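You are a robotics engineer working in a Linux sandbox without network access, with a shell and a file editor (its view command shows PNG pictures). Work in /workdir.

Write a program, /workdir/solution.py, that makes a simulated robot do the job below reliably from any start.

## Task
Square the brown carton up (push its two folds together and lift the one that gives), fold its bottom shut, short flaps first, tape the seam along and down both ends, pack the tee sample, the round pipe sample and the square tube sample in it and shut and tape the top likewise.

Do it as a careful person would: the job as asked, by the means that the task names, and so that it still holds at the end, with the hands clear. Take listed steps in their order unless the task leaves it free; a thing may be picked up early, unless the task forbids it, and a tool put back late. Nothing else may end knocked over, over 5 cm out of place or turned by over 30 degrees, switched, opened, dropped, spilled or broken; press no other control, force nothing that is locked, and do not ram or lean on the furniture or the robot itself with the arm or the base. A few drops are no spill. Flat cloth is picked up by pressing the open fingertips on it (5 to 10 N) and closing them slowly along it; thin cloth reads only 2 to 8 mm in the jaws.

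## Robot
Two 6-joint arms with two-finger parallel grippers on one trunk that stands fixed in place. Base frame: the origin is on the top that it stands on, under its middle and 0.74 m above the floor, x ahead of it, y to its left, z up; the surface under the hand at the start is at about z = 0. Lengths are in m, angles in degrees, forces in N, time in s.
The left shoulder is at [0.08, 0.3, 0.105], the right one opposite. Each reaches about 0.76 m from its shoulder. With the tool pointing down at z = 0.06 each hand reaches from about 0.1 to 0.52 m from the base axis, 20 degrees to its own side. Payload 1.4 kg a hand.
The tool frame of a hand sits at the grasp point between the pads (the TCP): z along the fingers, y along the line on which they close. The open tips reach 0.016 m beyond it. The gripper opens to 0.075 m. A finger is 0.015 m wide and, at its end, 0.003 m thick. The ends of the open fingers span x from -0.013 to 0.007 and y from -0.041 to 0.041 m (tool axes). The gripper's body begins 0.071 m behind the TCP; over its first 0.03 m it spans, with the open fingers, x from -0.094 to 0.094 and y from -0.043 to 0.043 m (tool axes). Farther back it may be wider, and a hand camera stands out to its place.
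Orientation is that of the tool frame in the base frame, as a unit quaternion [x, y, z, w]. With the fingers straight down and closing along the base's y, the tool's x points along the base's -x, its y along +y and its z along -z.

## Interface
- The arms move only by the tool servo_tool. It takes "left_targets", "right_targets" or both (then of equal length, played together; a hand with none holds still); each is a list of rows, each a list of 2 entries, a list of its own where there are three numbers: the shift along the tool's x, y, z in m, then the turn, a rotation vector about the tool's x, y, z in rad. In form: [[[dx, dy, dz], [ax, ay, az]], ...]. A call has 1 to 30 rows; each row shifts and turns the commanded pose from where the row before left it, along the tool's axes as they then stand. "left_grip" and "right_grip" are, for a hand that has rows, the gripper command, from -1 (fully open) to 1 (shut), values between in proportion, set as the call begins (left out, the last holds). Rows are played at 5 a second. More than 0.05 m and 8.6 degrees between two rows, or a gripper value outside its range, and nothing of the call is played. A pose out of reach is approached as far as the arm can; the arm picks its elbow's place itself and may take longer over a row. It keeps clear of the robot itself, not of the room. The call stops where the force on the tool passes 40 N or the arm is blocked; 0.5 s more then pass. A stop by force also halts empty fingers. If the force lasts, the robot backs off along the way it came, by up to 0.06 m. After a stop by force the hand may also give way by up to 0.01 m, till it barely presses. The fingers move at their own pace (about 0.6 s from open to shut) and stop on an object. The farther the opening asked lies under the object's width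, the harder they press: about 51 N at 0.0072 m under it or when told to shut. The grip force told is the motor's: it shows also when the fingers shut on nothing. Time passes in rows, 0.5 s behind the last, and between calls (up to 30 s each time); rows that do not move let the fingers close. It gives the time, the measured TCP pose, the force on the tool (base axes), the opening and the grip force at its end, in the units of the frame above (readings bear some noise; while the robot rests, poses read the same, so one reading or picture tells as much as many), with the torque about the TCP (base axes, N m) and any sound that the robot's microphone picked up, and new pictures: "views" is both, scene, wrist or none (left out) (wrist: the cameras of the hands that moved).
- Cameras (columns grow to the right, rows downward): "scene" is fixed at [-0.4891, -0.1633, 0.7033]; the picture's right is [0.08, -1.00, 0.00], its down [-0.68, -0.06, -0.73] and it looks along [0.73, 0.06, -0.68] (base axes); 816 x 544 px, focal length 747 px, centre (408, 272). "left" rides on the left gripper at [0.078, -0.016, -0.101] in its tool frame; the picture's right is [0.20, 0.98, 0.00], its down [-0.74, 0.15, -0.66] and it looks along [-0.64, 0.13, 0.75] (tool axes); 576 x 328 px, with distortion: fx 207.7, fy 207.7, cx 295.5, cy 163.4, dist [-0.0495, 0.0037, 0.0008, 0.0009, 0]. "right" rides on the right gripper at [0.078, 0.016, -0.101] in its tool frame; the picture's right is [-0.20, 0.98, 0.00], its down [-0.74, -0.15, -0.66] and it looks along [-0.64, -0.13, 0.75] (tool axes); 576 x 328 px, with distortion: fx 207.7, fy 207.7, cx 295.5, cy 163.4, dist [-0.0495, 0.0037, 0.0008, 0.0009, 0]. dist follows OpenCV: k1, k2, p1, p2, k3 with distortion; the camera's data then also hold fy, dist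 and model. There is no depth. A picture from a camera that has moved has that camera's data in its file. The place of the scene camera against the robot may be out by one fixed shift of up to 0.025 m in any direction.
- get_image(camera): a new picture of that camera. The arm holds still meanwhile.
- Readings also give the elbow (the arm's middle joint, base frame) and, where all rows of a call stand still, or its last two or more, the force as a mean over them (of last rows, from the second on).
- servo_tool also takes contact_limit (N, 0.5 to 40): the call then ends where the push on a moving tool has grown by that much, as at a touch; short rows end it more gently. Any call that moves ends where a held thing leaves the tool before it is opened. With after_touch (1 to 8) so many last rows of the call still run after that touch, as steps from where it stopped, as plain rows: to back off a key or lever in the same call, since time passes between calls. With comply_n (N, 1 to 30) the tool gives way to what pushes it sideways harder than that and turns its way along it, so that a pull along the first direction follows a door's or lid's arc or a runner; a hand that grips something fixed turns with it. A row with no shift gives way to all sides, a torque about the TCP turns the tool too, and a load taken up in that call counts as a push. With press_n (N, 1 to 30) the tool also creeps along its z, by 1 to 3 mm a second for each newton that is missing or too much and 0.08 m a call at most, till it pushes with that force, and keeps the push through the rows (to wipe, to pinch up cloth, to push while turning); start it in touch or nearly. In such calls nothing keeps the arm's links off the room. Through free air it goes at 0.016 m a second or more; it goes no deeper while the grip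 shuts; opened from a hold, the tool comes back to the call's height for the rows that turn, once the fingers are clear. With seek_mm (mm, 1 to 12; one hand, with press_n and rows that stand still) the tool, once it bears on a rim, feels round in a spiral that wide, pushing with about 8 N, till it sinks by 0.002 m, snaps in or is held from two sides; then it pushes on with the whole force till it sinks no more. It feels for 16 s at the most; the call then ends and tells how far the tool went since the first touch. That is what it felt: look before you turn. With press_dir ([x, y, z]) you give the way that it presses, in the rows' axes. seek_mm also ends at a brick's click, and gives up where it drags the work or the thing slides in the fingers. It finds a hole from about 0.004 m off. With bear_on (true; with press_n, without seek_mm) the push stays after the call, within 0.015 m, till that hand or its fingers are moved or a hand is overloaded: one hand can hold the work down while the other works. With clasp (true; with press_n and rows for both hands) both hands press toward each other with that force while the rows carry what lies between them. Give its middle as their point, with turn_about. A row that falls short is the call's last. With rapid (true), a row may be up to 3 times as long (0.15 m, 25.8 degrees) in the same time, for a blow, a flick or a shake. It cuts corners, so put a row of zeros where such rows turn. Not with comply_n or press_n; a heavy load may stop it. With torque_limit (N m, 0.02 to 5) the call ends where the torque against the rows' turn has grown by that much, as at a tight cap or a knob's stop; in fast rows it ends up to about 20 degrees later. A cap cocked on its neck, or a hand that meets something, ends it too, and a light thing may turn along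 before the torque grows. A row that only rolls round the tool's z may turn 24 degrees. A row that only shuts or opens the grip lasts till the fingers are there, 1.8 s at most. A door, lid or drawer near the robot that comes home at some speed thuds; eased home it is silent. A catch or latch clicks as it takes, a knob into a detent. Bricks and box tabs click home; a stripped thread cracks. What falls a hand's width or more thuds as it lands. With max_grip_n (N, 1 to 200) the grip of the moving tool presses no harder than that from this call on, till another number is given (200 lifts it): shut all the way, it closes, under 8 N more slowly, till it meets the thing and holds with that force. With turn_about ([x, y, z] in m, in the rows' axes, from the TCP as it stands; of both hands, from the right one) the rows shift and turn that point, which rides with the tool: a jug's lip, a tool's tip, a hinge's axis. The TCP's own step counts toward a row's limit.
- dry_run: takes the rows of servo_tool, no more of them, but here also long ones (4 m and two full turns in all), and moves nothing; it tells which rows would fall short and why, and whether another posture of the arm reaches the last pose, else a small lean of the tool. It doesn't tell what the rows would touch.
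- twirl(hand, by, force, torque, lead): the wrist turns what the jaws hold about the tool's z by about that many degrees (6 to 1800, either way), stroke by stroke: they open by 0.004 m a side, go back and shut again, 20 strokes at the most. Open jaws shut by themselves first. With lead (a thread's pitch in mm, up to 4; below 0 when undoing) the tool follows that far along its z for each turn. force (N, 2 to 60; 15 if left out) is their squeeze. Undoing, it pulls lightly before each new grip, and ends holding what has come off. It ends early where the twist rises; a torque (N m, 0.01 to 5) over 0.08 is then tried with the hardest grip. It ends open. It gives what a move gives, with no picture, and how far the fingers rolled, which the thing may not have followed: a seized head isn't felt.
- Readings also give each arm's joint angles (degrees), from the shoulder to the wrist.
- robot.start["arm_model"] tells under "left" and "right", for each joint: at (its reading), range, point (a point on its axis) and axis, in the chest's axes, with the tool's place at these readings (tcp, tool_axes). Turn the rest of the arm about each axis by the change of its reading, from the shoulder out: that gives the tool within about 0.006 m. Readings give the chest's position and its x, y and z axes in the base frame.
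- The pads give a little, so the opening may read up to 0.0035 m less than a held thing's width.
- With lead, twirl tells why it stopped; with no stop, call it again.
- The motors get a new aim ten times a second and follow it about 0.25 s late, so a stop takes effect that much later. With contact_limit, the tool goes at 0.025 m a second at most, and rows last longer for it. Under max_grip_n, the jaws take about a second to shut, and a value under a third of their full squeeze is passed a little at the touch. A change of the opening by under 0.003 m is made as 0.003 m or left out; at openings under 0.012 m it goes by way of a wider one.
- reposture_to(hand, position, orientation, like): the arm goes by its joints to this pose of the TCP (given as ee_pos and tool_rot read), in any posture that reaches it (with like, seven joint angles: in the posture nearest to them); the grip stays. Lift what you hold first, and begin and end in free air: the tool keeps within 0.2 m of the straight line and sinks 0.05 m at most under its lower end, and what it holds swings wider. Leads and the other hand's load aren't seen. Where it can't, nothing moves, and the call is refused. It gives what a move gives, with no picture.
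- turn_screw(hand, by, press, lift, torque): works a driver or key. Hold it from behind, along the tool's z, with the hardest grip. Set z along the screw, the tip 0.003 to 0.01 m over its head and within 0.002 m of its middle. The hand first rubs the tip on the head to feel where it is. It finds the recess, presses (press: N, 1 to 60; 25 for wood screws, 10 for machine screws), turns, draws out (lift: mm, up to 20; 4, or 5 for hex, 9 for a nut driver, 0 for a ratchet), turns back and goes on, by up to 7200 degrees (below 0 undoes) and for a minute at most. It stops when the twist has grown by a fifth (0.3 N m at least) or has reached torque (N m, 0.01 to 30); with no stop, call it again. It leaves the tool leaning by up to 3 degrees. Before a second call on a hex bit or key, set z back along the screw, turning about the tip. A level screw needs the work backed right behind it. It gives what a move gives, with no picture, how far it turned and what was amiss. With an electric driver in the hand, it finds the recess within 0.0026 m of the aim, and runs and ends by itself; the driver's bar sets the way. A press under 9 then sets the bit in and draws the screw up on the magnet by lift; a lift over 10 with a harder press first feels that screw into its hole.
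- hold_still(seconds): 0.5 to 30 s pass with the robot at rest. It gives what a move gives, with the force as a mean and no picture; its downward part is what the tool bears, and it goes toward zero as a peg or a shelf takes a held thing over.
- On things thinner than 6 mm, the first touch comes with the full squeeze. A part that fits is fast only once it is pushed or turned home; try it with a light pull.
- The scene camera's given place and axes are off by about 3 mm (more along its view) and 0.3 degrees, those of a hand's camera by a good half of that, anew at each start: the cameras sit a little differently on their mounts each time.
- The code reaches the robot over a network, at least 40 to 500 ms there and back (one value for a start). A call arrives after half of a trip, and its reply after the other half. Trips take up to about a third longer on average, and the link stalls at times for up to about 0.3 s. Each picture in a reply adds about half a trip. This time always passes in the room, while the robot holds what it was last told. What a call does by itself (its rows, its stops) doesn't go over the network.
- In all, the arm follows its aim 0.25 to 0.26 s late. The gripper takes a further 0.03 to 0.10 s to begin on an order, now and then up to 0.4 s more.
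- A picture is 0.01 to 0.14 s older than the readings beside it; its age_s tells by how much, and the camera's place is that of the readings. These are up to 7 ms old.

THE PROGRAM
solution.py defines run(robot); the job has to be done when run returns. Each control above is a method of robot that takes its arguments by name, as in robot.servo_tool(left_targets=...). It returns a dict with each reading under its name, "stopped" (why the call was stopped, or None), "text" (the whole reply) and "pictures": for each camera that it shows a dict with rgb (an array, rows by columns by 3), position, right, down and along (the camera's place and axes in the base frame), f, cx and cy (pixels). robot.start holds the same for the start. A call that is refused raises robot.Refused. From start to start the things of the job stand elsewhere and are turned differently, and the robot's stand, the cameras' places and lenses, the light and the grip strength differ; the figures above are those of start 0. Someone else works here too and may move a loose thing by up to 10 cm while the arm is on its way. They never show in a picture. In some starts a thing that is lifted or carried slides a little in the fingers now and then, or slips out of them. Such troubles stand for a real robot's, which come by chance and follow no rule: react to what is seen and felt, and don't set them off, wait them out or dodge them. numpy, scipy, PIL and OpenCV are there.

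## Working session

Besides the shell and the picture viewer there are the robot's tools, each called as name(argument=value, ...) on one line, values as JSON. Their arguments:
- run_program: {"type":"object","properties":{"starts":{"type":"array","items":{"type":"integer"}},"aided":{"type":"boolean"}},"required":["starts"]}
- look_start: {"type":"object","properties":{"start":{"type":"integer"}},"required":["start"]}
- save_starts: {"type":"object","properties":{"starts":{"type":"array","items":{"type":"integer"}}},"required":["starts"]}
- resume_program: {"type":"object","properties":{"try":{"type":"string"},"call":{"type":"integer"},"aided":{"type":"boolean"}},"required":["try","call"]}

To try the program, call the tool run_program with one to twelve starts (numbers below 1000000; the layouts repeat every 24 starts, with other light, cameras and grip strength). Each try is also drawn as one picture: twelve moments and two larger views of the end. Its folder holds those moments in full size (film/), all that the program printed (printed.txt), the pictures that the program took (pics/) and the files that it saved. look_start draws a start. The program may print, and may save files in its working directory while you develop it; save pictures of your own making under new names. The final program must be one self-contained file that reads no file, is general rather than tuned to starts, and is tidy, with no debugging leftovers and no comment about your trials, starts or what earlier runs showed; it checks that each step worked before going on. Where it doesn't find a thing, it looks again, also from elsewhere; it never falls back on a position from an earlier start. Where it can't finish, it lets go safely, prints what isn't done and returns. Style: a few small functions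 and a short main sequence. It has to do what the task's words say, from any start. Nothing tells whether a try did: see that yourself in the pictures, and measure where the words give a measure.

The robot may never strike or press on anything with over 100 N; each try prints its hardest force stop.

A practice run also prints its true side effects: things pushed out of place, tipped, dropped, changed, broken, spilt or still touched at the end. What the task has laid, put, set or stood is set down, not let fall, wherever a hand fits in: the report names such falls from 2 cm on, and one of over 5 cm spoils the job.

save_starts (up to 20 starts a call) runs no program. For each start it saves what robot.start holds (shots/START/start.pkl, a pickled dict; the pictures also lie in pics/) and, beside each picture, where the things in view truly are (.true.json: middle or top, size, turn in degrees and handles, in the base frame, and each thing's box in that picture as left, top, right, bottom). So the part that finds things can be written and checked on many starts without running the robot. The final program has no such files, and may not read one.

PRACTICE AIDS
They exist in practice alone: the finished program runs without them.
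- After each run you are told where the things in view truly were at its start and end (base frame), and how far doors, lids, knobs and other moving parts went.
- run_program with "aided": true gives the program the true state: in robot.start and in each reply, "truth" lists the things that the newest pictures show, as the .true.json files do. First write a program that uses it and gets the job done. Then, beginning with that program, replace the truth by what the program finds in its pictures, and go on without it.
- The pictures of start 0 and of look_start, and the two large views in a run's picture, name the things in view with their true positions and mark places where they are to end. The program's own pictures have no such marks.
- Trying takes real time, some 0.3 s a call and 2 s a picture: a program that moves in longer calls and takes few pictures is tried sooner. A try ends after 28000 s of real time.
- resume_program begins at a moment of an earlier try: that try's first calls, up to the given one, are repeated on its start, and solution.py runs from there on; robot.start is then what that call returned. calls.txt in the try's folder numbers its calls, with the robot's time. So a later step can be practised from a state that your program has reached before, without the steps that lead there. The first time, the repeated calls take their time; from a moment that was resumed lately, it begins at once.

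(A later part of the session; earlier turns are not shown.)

```bash
cd /workdir && wc -l src/*.py && cat src/j_bench.py
```

```text
   288 src/a_geo.py
   210 src/b_see.py
   344 src/c_bot.py
   218 src/d_things.py
   140 src/e_survey.py
   194 src/f_handle.py
   286 src/g_square.py
   218 src/h_flaps.py
   162 src/i_tape.py
   237 src/j_bench.py
    42 src/k_pack.py
    75 src/y_main.py
  2414 total


# ---------------------------------------------------------------- making room on the bench

FOOT = grid(np.linspace(-.21, .21, 15), (-.096, 0, .096), [.015])     # of the leaflet
HOOK = V(.153, -.052, .053)     # the rim of the gun's roller


def leaflet_room(b, M, P, radii=0):
    """How far the leaflet, at the poses M, stays from these balls."""
    return outside(xf(inv(M), P), radii, b.leaflet.solids(np.zeros(3)))


def by_edge(h, M, up, pitch, off=0, aslant=0):
    """Jaws on the side edge of the leaflet's face."""
    edge = T(xf(Leaflet.parts[0], V(.2 * SIDE[h], .006, up)), rz(-SIDE[h] * aslant))
    return M @ edge @ T(axes=Leaflet.parts[0, :3, :3] @ pointing(180 * (h == R), pitch)) @ T(Z * -off)


def swung(h, M, angle):
    """Where the leaflet gets to when its edge is drawn forward till it has turned by the angle."""
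    pivot = T((-.087 * SIDE[h], -.03, 0))
    return M @ pivot @ flat(0, 0, -SIDE[h] * angle) @ inv(pivot)


def move_leaflet(b, need, usual, span):
    """Takes the leaflet by an edge and slides it to a pose near the usual one for which need(pose) is above 0.

    Where no hand can line up with an edge, the open jaws first swing the leaflet round."""
    def room(h, swing, x, y, yaw, up, pitch):
        M, start = flat(x, y, yaw), b.leaflet.pose
        hand = [by_edge(h, place, up, pitch, off, aslant) for off in (0, .04)
                for place, aslant in ((start, swing), (swung(h, start, swing), 0), (M, 0))]
        folded = ik(h, np.stack(np.broadcast_arrays(*hand)))[0][..., 2].max(0)
        return np.min([need(M), b.fit(h, hand, ('leaflet', 'arm'), .04) * 5 + .01, (170 - folded) / 300,
                       outside(xf(M, FOOT), 0, b.obstacles(['leaflet'])) * 5], 0)

    def best(h, swing):
        x = choose(lambda *x: room(h, swing, *x), (*usual, .13, 15), (*span, .1, 13), .02)
        return min(room(h, swing, *x), .015) - .03 * norm(x[:2] - usual[:2]) - swing / 2000, h, swing, x

    def plan():
        choices = [best(h, 0) for h in BASE]
        if max(choices)[0] < -.012:
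            choices += [best(h, swing) for h in BASE for swing in (14, 26)]
        choice[:] = _, h, swing, x = max(choices)
        print('#leaflet', h, swing, I(x * V(1000, 1000, 1, 1000, 1)), round(float(room(h, swing, *x)), 3))
        return {h: by_edge(h, b.leaflet.pose, *x[3:], .04, swing)}

    choice = []
    approach(b, b.leaflet, plan, {L: .05, R: .05})
    (_, h, swing, x), start = choice, b.leaflet.pose
    if b.leaflet.home is None:
        b.leaflet.home = b.leaflet.x.copy()
    for off in (.035, 0):
        b.move(h, by_edge(h, start, *x[3:], off, swing), .01)
        b.settle(h)
    b.play({h: [by_edge(h, swung(h, start, a), *x[3:], 0, swing - a) for a in range(swing + 1)]})
    b.grip(h, 1)
    b.say('edge', h)
    if b.gap(h) > .001:
        b.follow({h: [by_edge(h, M, *x[3:]) for M in line(swung(h, start, swing), flat(*x[:3]), .01, 1.5)]})
        b.say('slid', h)
        b.relax(h)
        b.leaflet.x = x[:3]
        note(b, b.leaflet)
    b.grip(h, jaws(.04))
    b.move(h, b.goal[h] @ T(Z * -.04), .01)
    see(b, b.leaflet, least=.45)


def rake(b, thing):
    """Draws a far sample nearer with the nose of the gun that the right hand holds; tells whether there was room."""
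    def hook(turn, lean, drawn, z):
        head = deg(np.arctan2(*(p - BASE[R])[1::-1]))
        u = rz(head + turn)[..., 0]
        behind = abs(u @ thing.pose[:3, :3]) @ thing.half + .022 - drawn
        axes = rz(head) @ ry(90 - lean) @ rx(180) @ rz(9)
        return T(p + u * behind[..., None] + Z * z, axes) @ T(-HOOK) @ inv(b.held[1])

    def room(turn, first, last, drawn):
        poses = [hook(turn, *at, z) for at in ((first, 0), (last, drawn)) for z in (.005, .07)]
        lane = p + Z * .01 + V(1, .7, .4)[:, None] * (poses[2] - poses[0])[..., None, :3, 3]
        return np.minimum(b.fit(R, poses, (thing.name, 'arm')), outside(lane, .02, b.obstacles([thing.name])))

    p = thing.pose[:3, 3]
    usual = 0, 18, 10, np.clip(distance(thing) - .5, .11, .16)
    turn, first, last, drawn = x = choose(room, usual, (35, 22, 25, .04), .015)
    print('#rake', thing.name, I(x * V(1, 1, 1, 1000)), round(float(room(*x)), 3))
    if room(*x) < -.01:
        return False
    bring(b, {R: hook(turn, first, 0, .08)})
    b.say('hover', R)
    with suppress(Short):
        b.move(R, hook(turn, first, 0, -.014), .005)
    z = (b.pose(R) - hook(turn, first, 0, 0))[2, 3]
    b.say(f'hook {z:.3f}', R)
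    with suppress(Short):
        b.play({R: line(hook(turn, first, .003, min(z, .015)), hook(turn, last, drawn, min(z, .015) + .003), .006)})
    b.say('raked', R)
    step = (drawn - .02) * unit((hook(turn, 0, .1, 0) - hook(turn, 0, 0, 0))[:2, 3])
    b.solids[thing.name] = [part for t in (0, .33, .67, 1) for part in thing.solids(thing.x + V(*step * t, 0))]
    thing.x[:2] += step * .6
    with suppress(Short):
        b.nudge(R, Z * .07, .015)
    return True


def lane(thing):
    """The strip of the bench along which a far sample is drawn."""
    return box(flat(*thing.x[:2], deg(np.arctan2(*(thing.x[:2] - BASE[R][:2])[::-1]))), (-.2, -.07, -1), (0, .07, 1))


def draw_near(b, zone=()):
    """Rakes the samples one by one, each over a clear bench, till the right hand reaches them all."""
    for _ in range(7):
        far = out_of_reach(b)
        if not far:
            return
        lanes = [lane(thing) for thing in far]
        for thing in sorted(b.samples.values(), key=distance):
            if thing not in far and within(thing, lanes):
                with suppress(Blocked):
                    bring_closer(b, thing, [*zone, *lanes])
        pick(b, b.gun)
        check_hold(b)
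        raked = next((thing for thing in far if rake(b, thing)), far[0])
        del lanes[far.index(raked)]
        put(b, free_spot(b, b.gun.x, (.35, .35, 90), [*zone, *lanes])[0])
        for thing in far:
            if norm(thing.x[:2] - raked.x[:2]) < .2:
                inspect(b, thing)


def foreseen(b):
    """The robot as it will be when the carton stands open for packing."""
    carton = b.carton if b.carton.height == UPRIGHT else turned(b.carton.but(TAPING))[0]
    return unladen(b, carton=carton.solids(carton.x))


def bring_closer(b, thing, zone=()):
    """Sets a sample down outside the zone, if possible where it can be taken straight from above."""
    others = [other for other in (b.gun, *b.samples.values()) if other is not thing]
    if best_grasp(b, thing)[0] < 0:
        _, grasp, x = best_grasp(b, thing, skip=[other.name for other in others])
        P, radii, _, _ = b.balls(R, ik(R, thing.pose @ grasp.pose(*x))[0], grasp.opening)
        for other in others:
            set_aside(b, other, [*zone, *[box(T(p), [-r - .015] * 3, [r + .015] * 3) for p, r in zip(P, radii)]])
    pick(b, thing)
    usual, later = (.5, -.35, yaw_of(b.pose(R) @ b.held[1])), foreseen(b)
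    for again in ([g.pose(*g.usual) for g in thing.grasps(True)], [inv(b.held[1])]):
        spot, room = free_spot(b, usual, (.25, .35, 90), zone, lambda pose: np.max(
            [grasp_room(later, thing, pose @ M, .06) for M in again], 0) - .006)
        if room > 0:
            break
    put(b, spot)
    see(b, thing, least=.5)


def work_zone(b):
    """The part of the bench that the carton is going to pass over, with room for the right hand at its end."""
    def area(M, x0, x1, y0, y1):
        return box(M, (x0, y0, -1), (x1, y1, 1))

    flats = [lerp(b.carton.pose, OPENING, t) for t in (.2, .6, 1)]
    tubes = [lerp(OPENING, TIPPING, t) for t in (.5, 1)] + [FOLDING, TAPING]
    return ([area(M, -.12, .265, -.13, .13) for M in flats] + [area(OPENING, .2, .335, -.1, .06)]
            + [area(M, -.12, .12, -.13, .13) for M in tubes] + [area(M, 0, .2, -.07, .07) for M in tubes])


def distance(thing):
    return norm(thing.x[:2] - BASE[R][:2])


def out_of_reach(b):
    """The samples that lie too far off for the right hand, the nearest first."""
    return [thing for thing in sorted(b.samples.values(), key=distance)
            if distance(thing) > .53 and best_grasp(unladen(b), thing, skip=(Gun.name, *b.samples))[0] < .007]


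def arm_room(b):
    """Balls that fill the arms where they come near the leaflet: at the carton, and out at the samples."""
    hands = [(L, anchor(OPENING)), (L, on_top(b.carton.but(TAPING, height=UPRIGHT), -.035, .06, 0, -42, 45))]
    lanes = []
    for thing in b.samples.values():
        room, grasp, x = best_grasp(b, thing, skip=list(b.solids))
        if room < .007:
            lanes.append((np.linspace(BASE[R], V(*thing.x[:2], .06), 12), [.06] * 12))
        elif distance(thing) > .45:
            hands.append((R, thing.pose @ grasp.pose(*x)))
    return [np.concatenate(part) for part in zip(*[b.balls(h, ik(h, M)[0], 0)[:2] for h, M in hands], *lanes)]


def make_room(b):
    """Gets the leaflet and the small things out of the carton's way, and the samples within reach."""
    def need(M):
        return np.minimum(leaflet_room(b, M, *arms), outside(xf(M, FOOT), 0, zone) + .006)

    arms, zone = arm_room(b), work_zone(b)
    for least in (-.007, -.012, -.02):
        if need(b.leaflet.pose) < least:
            with suppress(Blocked):
                move_leaflet(b, need, b.leaflet.x, (.3, .3, 40))
    b.mark('leaflet')
    zone.append(solid(T(), [-Y], [.12]))
    draw_near(b, zone)
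    set_aside(b, b.gun, zone[:-1])
    for thing in sorted(b.samples.values(), key=distance):
        if within(thing, zone[:-1]) or best_grasp(foreseen(b), thing, skip=(Gun.name, *b.samples))[0] < .002:
            bring_closer(b, thing, zone)


def astray(thing):
    return thing.home is not None and (V(*dist(thing.pose, flat(*thing.home))) > (.035, 26)).any()


def tidy(b):
    """Puts back what was moved, first sliding the carton from the leaflet's place, and takes the hands away."""
    def room(x, y, yaw):
        C = flat(x, y, yaw)
        pins = [pin_room(b, h, [C @ T(Z * .07)], usual, ('carton', 'arm', 'leaflet')) for h, usual in PINS.items()]
        return np.min([leaflet_room(b, flat(*b.leaflet.home), xf(C, base)) + .007,
                       clearance(b, xf(C, base), ('carton', 'leaflet'))] + pins, 0)

    base = grid(np.linspace(-.114, .114, 9), np.linspace(-.08, .08, 7), [0])
    for _ in range(3):
        if astray(see(b, b.gun)):
            pick(b, b.gun)
            put(b, free_spot(b, b.gun.home, (.02, .02, 12))[0])
        if astray(b.leaflet):
            if leaflet_room(b, flat(*b.leaflet.home), xf(b.carton.pose, base)) < .005:
                slide(b, flat(*choose(room, b.carton.x[:3], (.15, .15, 35), .015)))
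            move_leaflet(b, lambda M: leaflet_room(b, M, xf(b.carton.pose, base)) + .015, b.leaflet.home, (.02, .02, 20))
    for h in BASE:
        withdraw(b, h)
    if astray(b.gun) or astray(b.leaflet):
        raise Trouble('not everything is back in its place')
```

```bash
cd /workdir && cat src/g_square.py && cat src/y_main.py && cat mk.sh dev/j0.py
```

```text
# ---------------------------------------------------------------- squaring the carton up and turning it over

# Where both arms can work on the carton: to open it, to tip it up, to fold its flaps and to tape it.
OPENING, TIPPING = flat(.255, -.18, -56), flat(.312, -.255, -97)
FOLDING, TAPING = flat(.31, -.2, -50), flat(.325, -.21, -53)


def fold(angle):
    """The fold that rises, in the frame of the lying carton."""
    return V(LONG, 0, WALL) + ry(-angle)[..., 0] * 2 * SHORT


def upright_tip(C, p, tilt, out=28, at=END):
    """Shut fingers with their flat toward -x, the hand leaning toward +x by tilt and toward -y by out."""
    return C @ T(p, ry(tilt) @ rx(out) @ pointing(0, 90, -90)) @ T(-at)


def anchor(C, z=0):
    return tip(C, (-.122, 0, z), -24, 56, -90)


PAW = V(.002, .0375, .016)      # the end of one of the open fingers


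def astride(C, angle, up=0, off=0):
    """Open fingers astride the rising fold, one on the roof and one behind the wall."""
    behind = max(0, WALL / np.sin(rad(angle)) - .014 / np.tan(rad(angle))) + off
    return upright_tip(C, fold(angle) + V(behind - .0728, 0, WALL + .001 + up), 14, 18, PAW)


def finger(C, x, y, head, pitch, z=.012):
    return tip(C, V(x, y, z), head, pitch, -90)


def drag(b, goal):
    """Slides the flat carton to the goal under a fingertip of each hand."""
    def room(h, *x):
        return b.fit(h, [finger(C, *x, z) for C in (b.carton.pose, goal) for z in (.01, .05)], ('carton', 'arm'))

    def plan():
        for h, usual in ((L, (-.06, .02, 0, 75)), (R, (.1, .03, 0, 98))):
            spots[h] = choose(lambda *x: room(h, *x), usual, (.04, .06, 40, 23), .02)
        return {h: finger(b.carton.pose, *spots[h], .05) for h in BASE}

    spots = {}
    approach(b, b.carton, plan, {L: 0, R: 0})
    C = b.carton.pose
    for h in BASE:
        b.goal[h] = b.touch(h, finger(C, *spots[h]))
        b.press(h, -4 * Z)
    paths = {h: [M @ inv(C) @ b.goal[h] for M in line(C, goal, .012, 3)] for h in BASE}
    b.push = {h: [(unit((paths[h][-1] - b.goal[h])[:3, 3]) * 2 - 4 * Z, END)] for h in BASE}
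    b.follow(paths, .006, 3)
    b.relax(L, R)
    b.moves({h: shift(b.pose(h), Z * .04) for h in BASE})
    b.carton = see(b, b.carton.but(goal))


def push_folds(b, height):
    """Pushes the two folds of the flat carton together and lifts the right one, which gives."""
    approach(b, b.carton, lambda: {L: anchor(b.carton.pose, .04),
                                   R: upright_tip(b.carton.pose, (.293, 0, .03), 28)}, {L: 0, R: 0})
    C = b.carton.pose
    u = C[:3, 0]
    b.move(L, anchor(C, .02))
    b.settle(L)
    b.goal[L] = b.touch(L, anchor(C, .004))
    for force in (7, 14):
        b.press(L, -force * Z)
    z = xf(b.touch(R, upright_tip(C, (.293, 0, 0), 28)), END)[2] + height
    b.move(R, upright_tip(C, (.293, 0, z + .006), 28))
    b.move(R, upright_tip(C, (.28, 0, z), 28))
    b.settle(R)
    C = C @ T(X * -.004)                                 # it slides up to the left finger
    b.move(R, upright_tip(C, (.25, 0, z), 28), .005)
    for angle, force in ((2, 5), (2, 10), (2, 16), (2, 22), (2, 28), (5, 28), (8, 28), (11, 26), (15, 24), (20, 20),
                         (28, 16), (38, 12), (50, 9), (62, 7), (76, 5), (90, 4)):
        b.push = {L: [(u * force * .8 - Z * max(14, force * .7), END)],
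                  R: [(C[:3, :3] @ unit(V(-LONG, 0, WALL) - fold(angle)) * force, END)]}
        p = fold(angle) - fold(2) + V(.25 + .01 * min(1, (angle - 2) / 30), 0, z)
        b.play({R: line(b.goal[R], upright_tip(C, p, np.clip(32 - .6 * angle, -3, 28)), .006), L: [b.goal[L]] * 2})
        if angle == 2 and xf(inv(C) @ b.pose(R), END)[0] < .238:       # it has passed over the fold
            break
    b.hold(20 if angle > 2 else 1)
    b.relax(R)
    if angle > 2:
        b.play({R: [upright_tip(C, fold(a) + V(.0003 * (90 - a), 0, 0), -3) for a in range(86, 14, -4)]})
    b.nudge(R, u * .02 + Z * .03)
    b.relax(L)
    b.nudge(L, Z * .03 - u * .01)
    b.carton = see(b, *[b.carton.but(angle=a) for a in (40, 25, 55, 2)])


def lean_over(b):
    """Leans the half open carton over to the other side and holds it there, so that it springs back to square."""
    approach(b, b.carton, lambda: {L: anchor(b.carton.pose @ T(-X * .004), .03),
                                   R: eased(astride(b.carton.pose, b.carton.x[3], .035, .015))}, {L: 0, R: .075})
    C, now = b.carton.pose, b.carton.x[3]
    u = C[:3, 0]

    def lean(steps):
        for a, along, down in steps:
            if a > now:
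                b.push[R] = [(-u * along, PAW * (1, -1, 1)), (-Z * down, PAW)]
                b.move(R, astride(C, a), .008)

    b.move(L, anchor(C, .02))
    b.settle(L)
    b.goal[L] = b.touch(L, anchor(C, .004))
    b.press(L, -7 * Z)
    b.move(R, astride(C, now, .008, .012), .008)
    b.settle(R)
    b.move(R, astride(C, now, -.003, .012), .004)
    C = C @ T(X * -.004)
    lean([(now + 5, 2, 0), (55, 3, 0), (70, 3, 0), (82, 4, 1), (89, 4, 3), (92, 3, 10), (94, 2, 19)])
    b.relax(L)
    b.nudge(L, (Z - u) * .02)
    note(b, b.carton.but(angle=93))
    withdraw(b, L)
    lean([(102, 0, 16), (115, 0, 9), (130, 0, 5), (138, 0, 4)])
    b.hold(30)
    b.hold(25)
    b.relax(R)
    b.play({R: [astride(C, a, .005 + (134 - a) * .0001) for a in range(134, 84, -4)]})
    b.move(R, eased(shift(b.goal[R], u * .03 + Z * .006)))
    b.move(R, eased(shift(b.goal[R], u * .085)))
    b.carton = see(b, *[b.carton.but(angle=a) for a in (90, 75, 55)])


def square_up(b):
    for height in (.009, .008, .011, .009, .007):
        for _ in range(3):
            if b.carton.x[3] < 12 and (V(*dist(b.carton.pose, OPENING)) > (.015, 5)).any():
                drag(b, OPENING)
        if b.carton.x[3] < 12:
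            push_folds(b, height)
    for _ in range(3):
        if 12 < b.carton.x[3] < 78:
            lean_over(b)
    if not 78 <= b.carton.x[3] < 102:
        raise Trouble('the carton is not square')


SIDE = {L: -1, R: 1}
PINS = {L: (0, 20, 0), R: (135, 30, -170)}  # how the fingers usually point at the end walls


def pin(h, F, off, *angles):
    """A fingertip on an end wall; F lies midway between the two walls."""
    return tip(F, X * SIDE[h] * (LONG + WALL + .001 + off), *angles)


def pin_room(b, h, way, angles, skip):
    """How well a hand that points so fits on the end wall all along the way, with only its tip touching."""
    poses = [pin(h, way[0], .025, *angles)] + [pin(h, F, 0, *angles) for F in way]
    return np.minimum(b.fit(h, poses, skip, force=way[0][..., :3, 0] * -6 * SIDE[h]),
                      skim(h, pointing(*angles), X * SIDE[h]) / 800)


def clasp(b, course, force):
    """Holds the carton between a fingertip on each end wall, and takes their middle through the frames of course()."""
    def plan():
        way = course()
        for h, usual in PINS.items():
            angles[h] = choose(lambda *x: pin_room(b, h, way, x, ('carton', 'arm')), usual, (45, 40, 180), .02)
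        print('#pins', {h: (I(a), round(float(pin_room(b, h, way, a, ('carton', 'arm'))), 3)) for h, a in angles.items()})
        return {h: pin(h, way[0], .025, *angles[h]) for h in BASE}

    angles = {}
    approach(b, b.carton, plan, {L: 0, R: 0})
    way = course()
    b.moves({h: pin(h, way[0], .015, *angles[h]) for h in BASE})
    b.settle(L, R)
    b.moves({h: pin(h, way[0], 0, *angles[h]) for h in BASE}, .008)
    for F, G in zip([way[0]] + way, way):
        b.push = {h: [(-SIDE[h] * G[:3, 0] * force, END)] for h in BASE}
        b.play({h: [pin(h, M, 0, *angles[h]) for M in line(F, G, .008, 2) + [G] * 2] for h in BASE})
        b.say('pin', L, R)
        if norm(xf(b.pose(L), END) - xf(b.pose(R), END)) < 2 * LONG - .02:
            break
    b.relax(L, R)
    b.hold(2)
    b.moves({h: pin(h, G, .025, *angles[h]) for h in BASE}, .008)


def slide(b, goal, within=(.012, 4)):
    """Slides the open carton to the goal. The fingers press a little aslant, so that it stays square."""
    def course():
        c = b.carton
        F = T(Z * max(c.height - .02, .07), rz((c.x[3] - 90) / 3)) if c.height else T(ry(-c.x[3])[:, 0] * .05, ry(-3))
        return [M @ F for M in (c.pose, lerp(c.pose, aim, .5), aim)]

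    aim = goal
    for _ in range(3):
        if (V(*dist(b.carton.pose, goal)) > within).any():
            clasp(b, course, 3.5 if b.samples else 8)
            b.carton = see(b, b.carton.but(goal))
            if (V(*dist(b.carton.pose, aim)) < (.025, 10)).all():
                aim = lerp(goal, aim @ inv(b.carton.pose) @ goal, .7)


def nip(C, angle, slant, x, off=0):
    """Jaws on the near edge of the lying carton's roof, coming in aslant from the left."""
    return C @ T(fold(angle) + V(x - LONG, -.107 - off, WALL / 2), rz(-slant) @ frame(Y, -X)) @ T(Z * -off)


def tipped(C, angle):
    """The lying carton's frame when it has been tipped away from the robot and still touches the bench."""
    return C @ T(Z * (.126 * np.sin(rad(angle)) + .079 * np.cos(rad(angle))), rx(-angle)) @ T(Z * -.079)


def nip_room(b, C, slant, x):
    poses = [nip(C, 90, slant, x, .028)] + [nip(tipped(C, a), 90, slant, x) for a in (0, 30)]
    corner = xf(inv(nip(T(), 90, slant, x)), (-.112, -.1215, .156))[..., 0]
    return np.minimum(b.fit(L, poses, ['carton'], .04), corner - .001)


def stand_up(b, goal):
    """Takes the lying carton by its near flap and stands it at the goal, bottom up."""
    def plan():
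        grasp[:] = choose(lambda *x: nip_room(b, b.carton.pose, *x), (58, -.04), (20, .06), .02)
        return {L: nip(b.carton.pose, b.carton.x[3], *grasp, .03)}

    grasp = np.zeros(2)
    withdraw(b, R)
    approach(b, b.carton, plan, {L: .04})
    c = b.carton
    b.move(L, plan()[L])
    b.settle(L)
    b.move(L, nip(c.pose, c.x[3], *grasp), .01)
    b.settle(L)
    b.grip(L, 1)
    b.say('nip', L)
    b.press(L, Z * -2.5)
    b.follow({L: [nip(c.pose, a, *grasp) for a in np.arange(c.x[3], 108, 2)]}, .01, 2)
    b.say('lean', L)
    b.relax(L)
    b.play({L: [nip(c.pose, a, *grasp) for a in range(106, 90, -2)]})
    b.say('back', L)
    b.push[L] = [(Z * 1.2, Z * .09)]
    way = [shift(tipped(lerp(c.pose, goal, (a / 90) ** 2), a), Z * min(a / 1500, .01)) for a in range(2, 91, 2)]
    b.play({L: [nip(C, 92, *grasp) for C in way]})
    b.settle(L)
    b.say('over', L)
    b.relax(L)
    b.nudge(L, Z * -.012, .003)
    b.say('down', L)
    b.grip(L, jaws(.03))
    b.move(L, nip(tipped(goal, 90), 92, *grasp, .03), .01)
    b.carton = see(b, c.but(goal, 88, height=BOTTOM_UP), c, c.but(goal))


def turn_bottom_up(b):
    for _ in range(3):
        if b.carton.height == LYING:
            slide(b, TIPPING)
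            stand_up(b, FOLDING)
    if b.carton.height != BOTTOM_UP:
        raise Trouble('the carton does not stand')


def turned(c):
    """What may become of the carton that is turned off its open top."""
    return [c.but(angle=90, upper=upper, lower=SHUT - upper, height=height)
            for upper, height in ((0 * SHUT, UPRIGHT), (SHUT, LYING), (SHUT, BOTTOM_UP))]


def turn_upright(b):
    """Lifts the carton by two points off its middle, so that it swings round, and sets it down on its taped bottom."""
    def course():
        if b.carton.height == LYING:
            first, *way = (-.029, .078), (0, .138), (0, .138), (0, .1), (0, .076)
        else:
            first, *way = (-.037, .099), (0, .162), (-.01, .162), (-.04, .133), (.01, .127), (.06, .108), (.04, .078)
        return [b.carton.pose @ T((0, *first))] + [goal @ T((0, *p)) for p in way]

    goal = FOLDING @ flat(-.012, .01, -8)
    for _ in range(4):
        if b.carton.height != UPRIGHT:
            clasp(b, course, 8)
            b.carton = see(b, *turned(b.carton.but(goal)))
    if b.carton.height != UPRIGHT:
        raise Trouble('the carton is not upright')
    slide(b, TAPING)


# ---------------------------------------------------------------- the job

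STEPS = (('finding the things', survey), ('making room', make_room), ('squaring the carton up', square_up),
         ('turning it bottom up', turn_bottom_up), ('folding its bottom', shut), ('taping its bottom', tape),
         ('turning it upright', turn_upright), ('packing the tee', lambda b: pack(b, Tee)),
         ('packing the pipe', lambda b: pack(b, Pipe)), ('packing the tube', lambda b: pack(b, Tube)),
         ('folding its top', shut), ('taping its top', tape), ('putting things back', tidy))


def unload(b):
    """Sets down what the right hand still holds."""
    if b.held:
        put(b, free_spot(b, b.held[0].x, (.1, .1, 45))[0])


def let_go(b):
    """Takes the force off, backs the hands away and sets down what the right one holds."""
    b.relax(L, R)
    if b.held and b.gap(R) < .002:
        release(b, .03)
    for h in BASE:
        with suppress(Trouble):
            b.goal[h] = b.pose(h)
            if not (h == R and b.held) and b.now[h + '_gripper_force'] > 10 and b.gap(h) > .0005:
                b.grip(h, jaws(min(b.gap(h) + .02, .075)))
            b.move(h, eased(backed(b.goal[h], .025), h), .01)
    with suppress(Trouble):
        withdraw(b, L)
    with suppress(Trouble):
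        unload(b)
        withdraw(b, R)


def review(b):
    """Finds the carton anew after a trouble, whatever has become of it."""
    c, guesses = b.carton, []
    if c.height == LYING and c.x[4:].max() < 45:
        guesses = [c.but(angle=a) for a in (2, 30, 55, 90)] + [c.but(FOLDING, 88, height=BOTTOM_UP)]
    elif c.height != UPRIGHT and c.x[4:].min() > 80:
        guesses = turned(c.but(FOLDING))
    b.carton, views = see(b, c, *guesses), b.look()
    for i in range(4) if b.carton.height else ():
        guesses = [b.carton.folded(i, a) for a in ((3, 70), (3, 55, 92))[i % 2] if abs(a - b.carton.x[4 + i]) > 30]
        b.carton = (find(b, [b.carton] + guesses, views, (.01, .01, 3)) or b.carton).but()
    if b.carton.x[4 + FAR] < 38:                         # the short flaps may not be far enough in
        b.carton.x[4:] = np.minimum(b.carton.x[4:], 75)


def attempt(b, step):
    """Does a step, up to four times over; gives the last trouble if it never worked."""
    for again in range(4):
        try:
            if again and step is not survey:
                unload(b)
                review(b)
            return step(b)
        except Trouble as why:
            trouble = why
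            b.oops(why)
            let_go(b)
    return trouble


def job(b):
    for i, (name, step) in enumerate(STEPS):
        if i < b.done: continue
        trouble = attempt(b, step)
        if trouble:
            print(f'Not done: {", ".join(name for name, _ in STEPS[i:])} ({trouble}).')
            return
        b.done = i + 1; b.mark(f's{i}')
        if i == b.last: return
    print('The carton is packed and taped.')
#!/bin/bash
# mk.sh [-r RUN MARK] files...   (RUN = prefix of run dirs; states of all its starts are embedded)
cd /workdir; cat src/[a-y]_*.py dev/harness.py > solution.py
if [ "$1" = -r ]; then python3 - "$2" "$3" >> solution.py <<'P'
import sys,glob,pickle,zlib,base64
o=[]
for d in sorted(x for p in sys.argv[1].split(',') for x in glob.glob('/workdir/runs/'+p+'*')):
    s=pickle.load(open(d+'/log.pkl','rb'))['marks'].get(sys.argv[2])
    if s: o.append(base64.b64encode(zlib.compress(pickle.dumps(s))));print(d.split('/')[-1],'call',s['n'],file=sys.stderr)
print('STATES=%r'%o)
P
shift 3; fi
cat "$@" >> solution.py; python3 -c "import ast;ast.parse(open('/workdir/solution.py').read())"
OOPS=3;LAST=99
```

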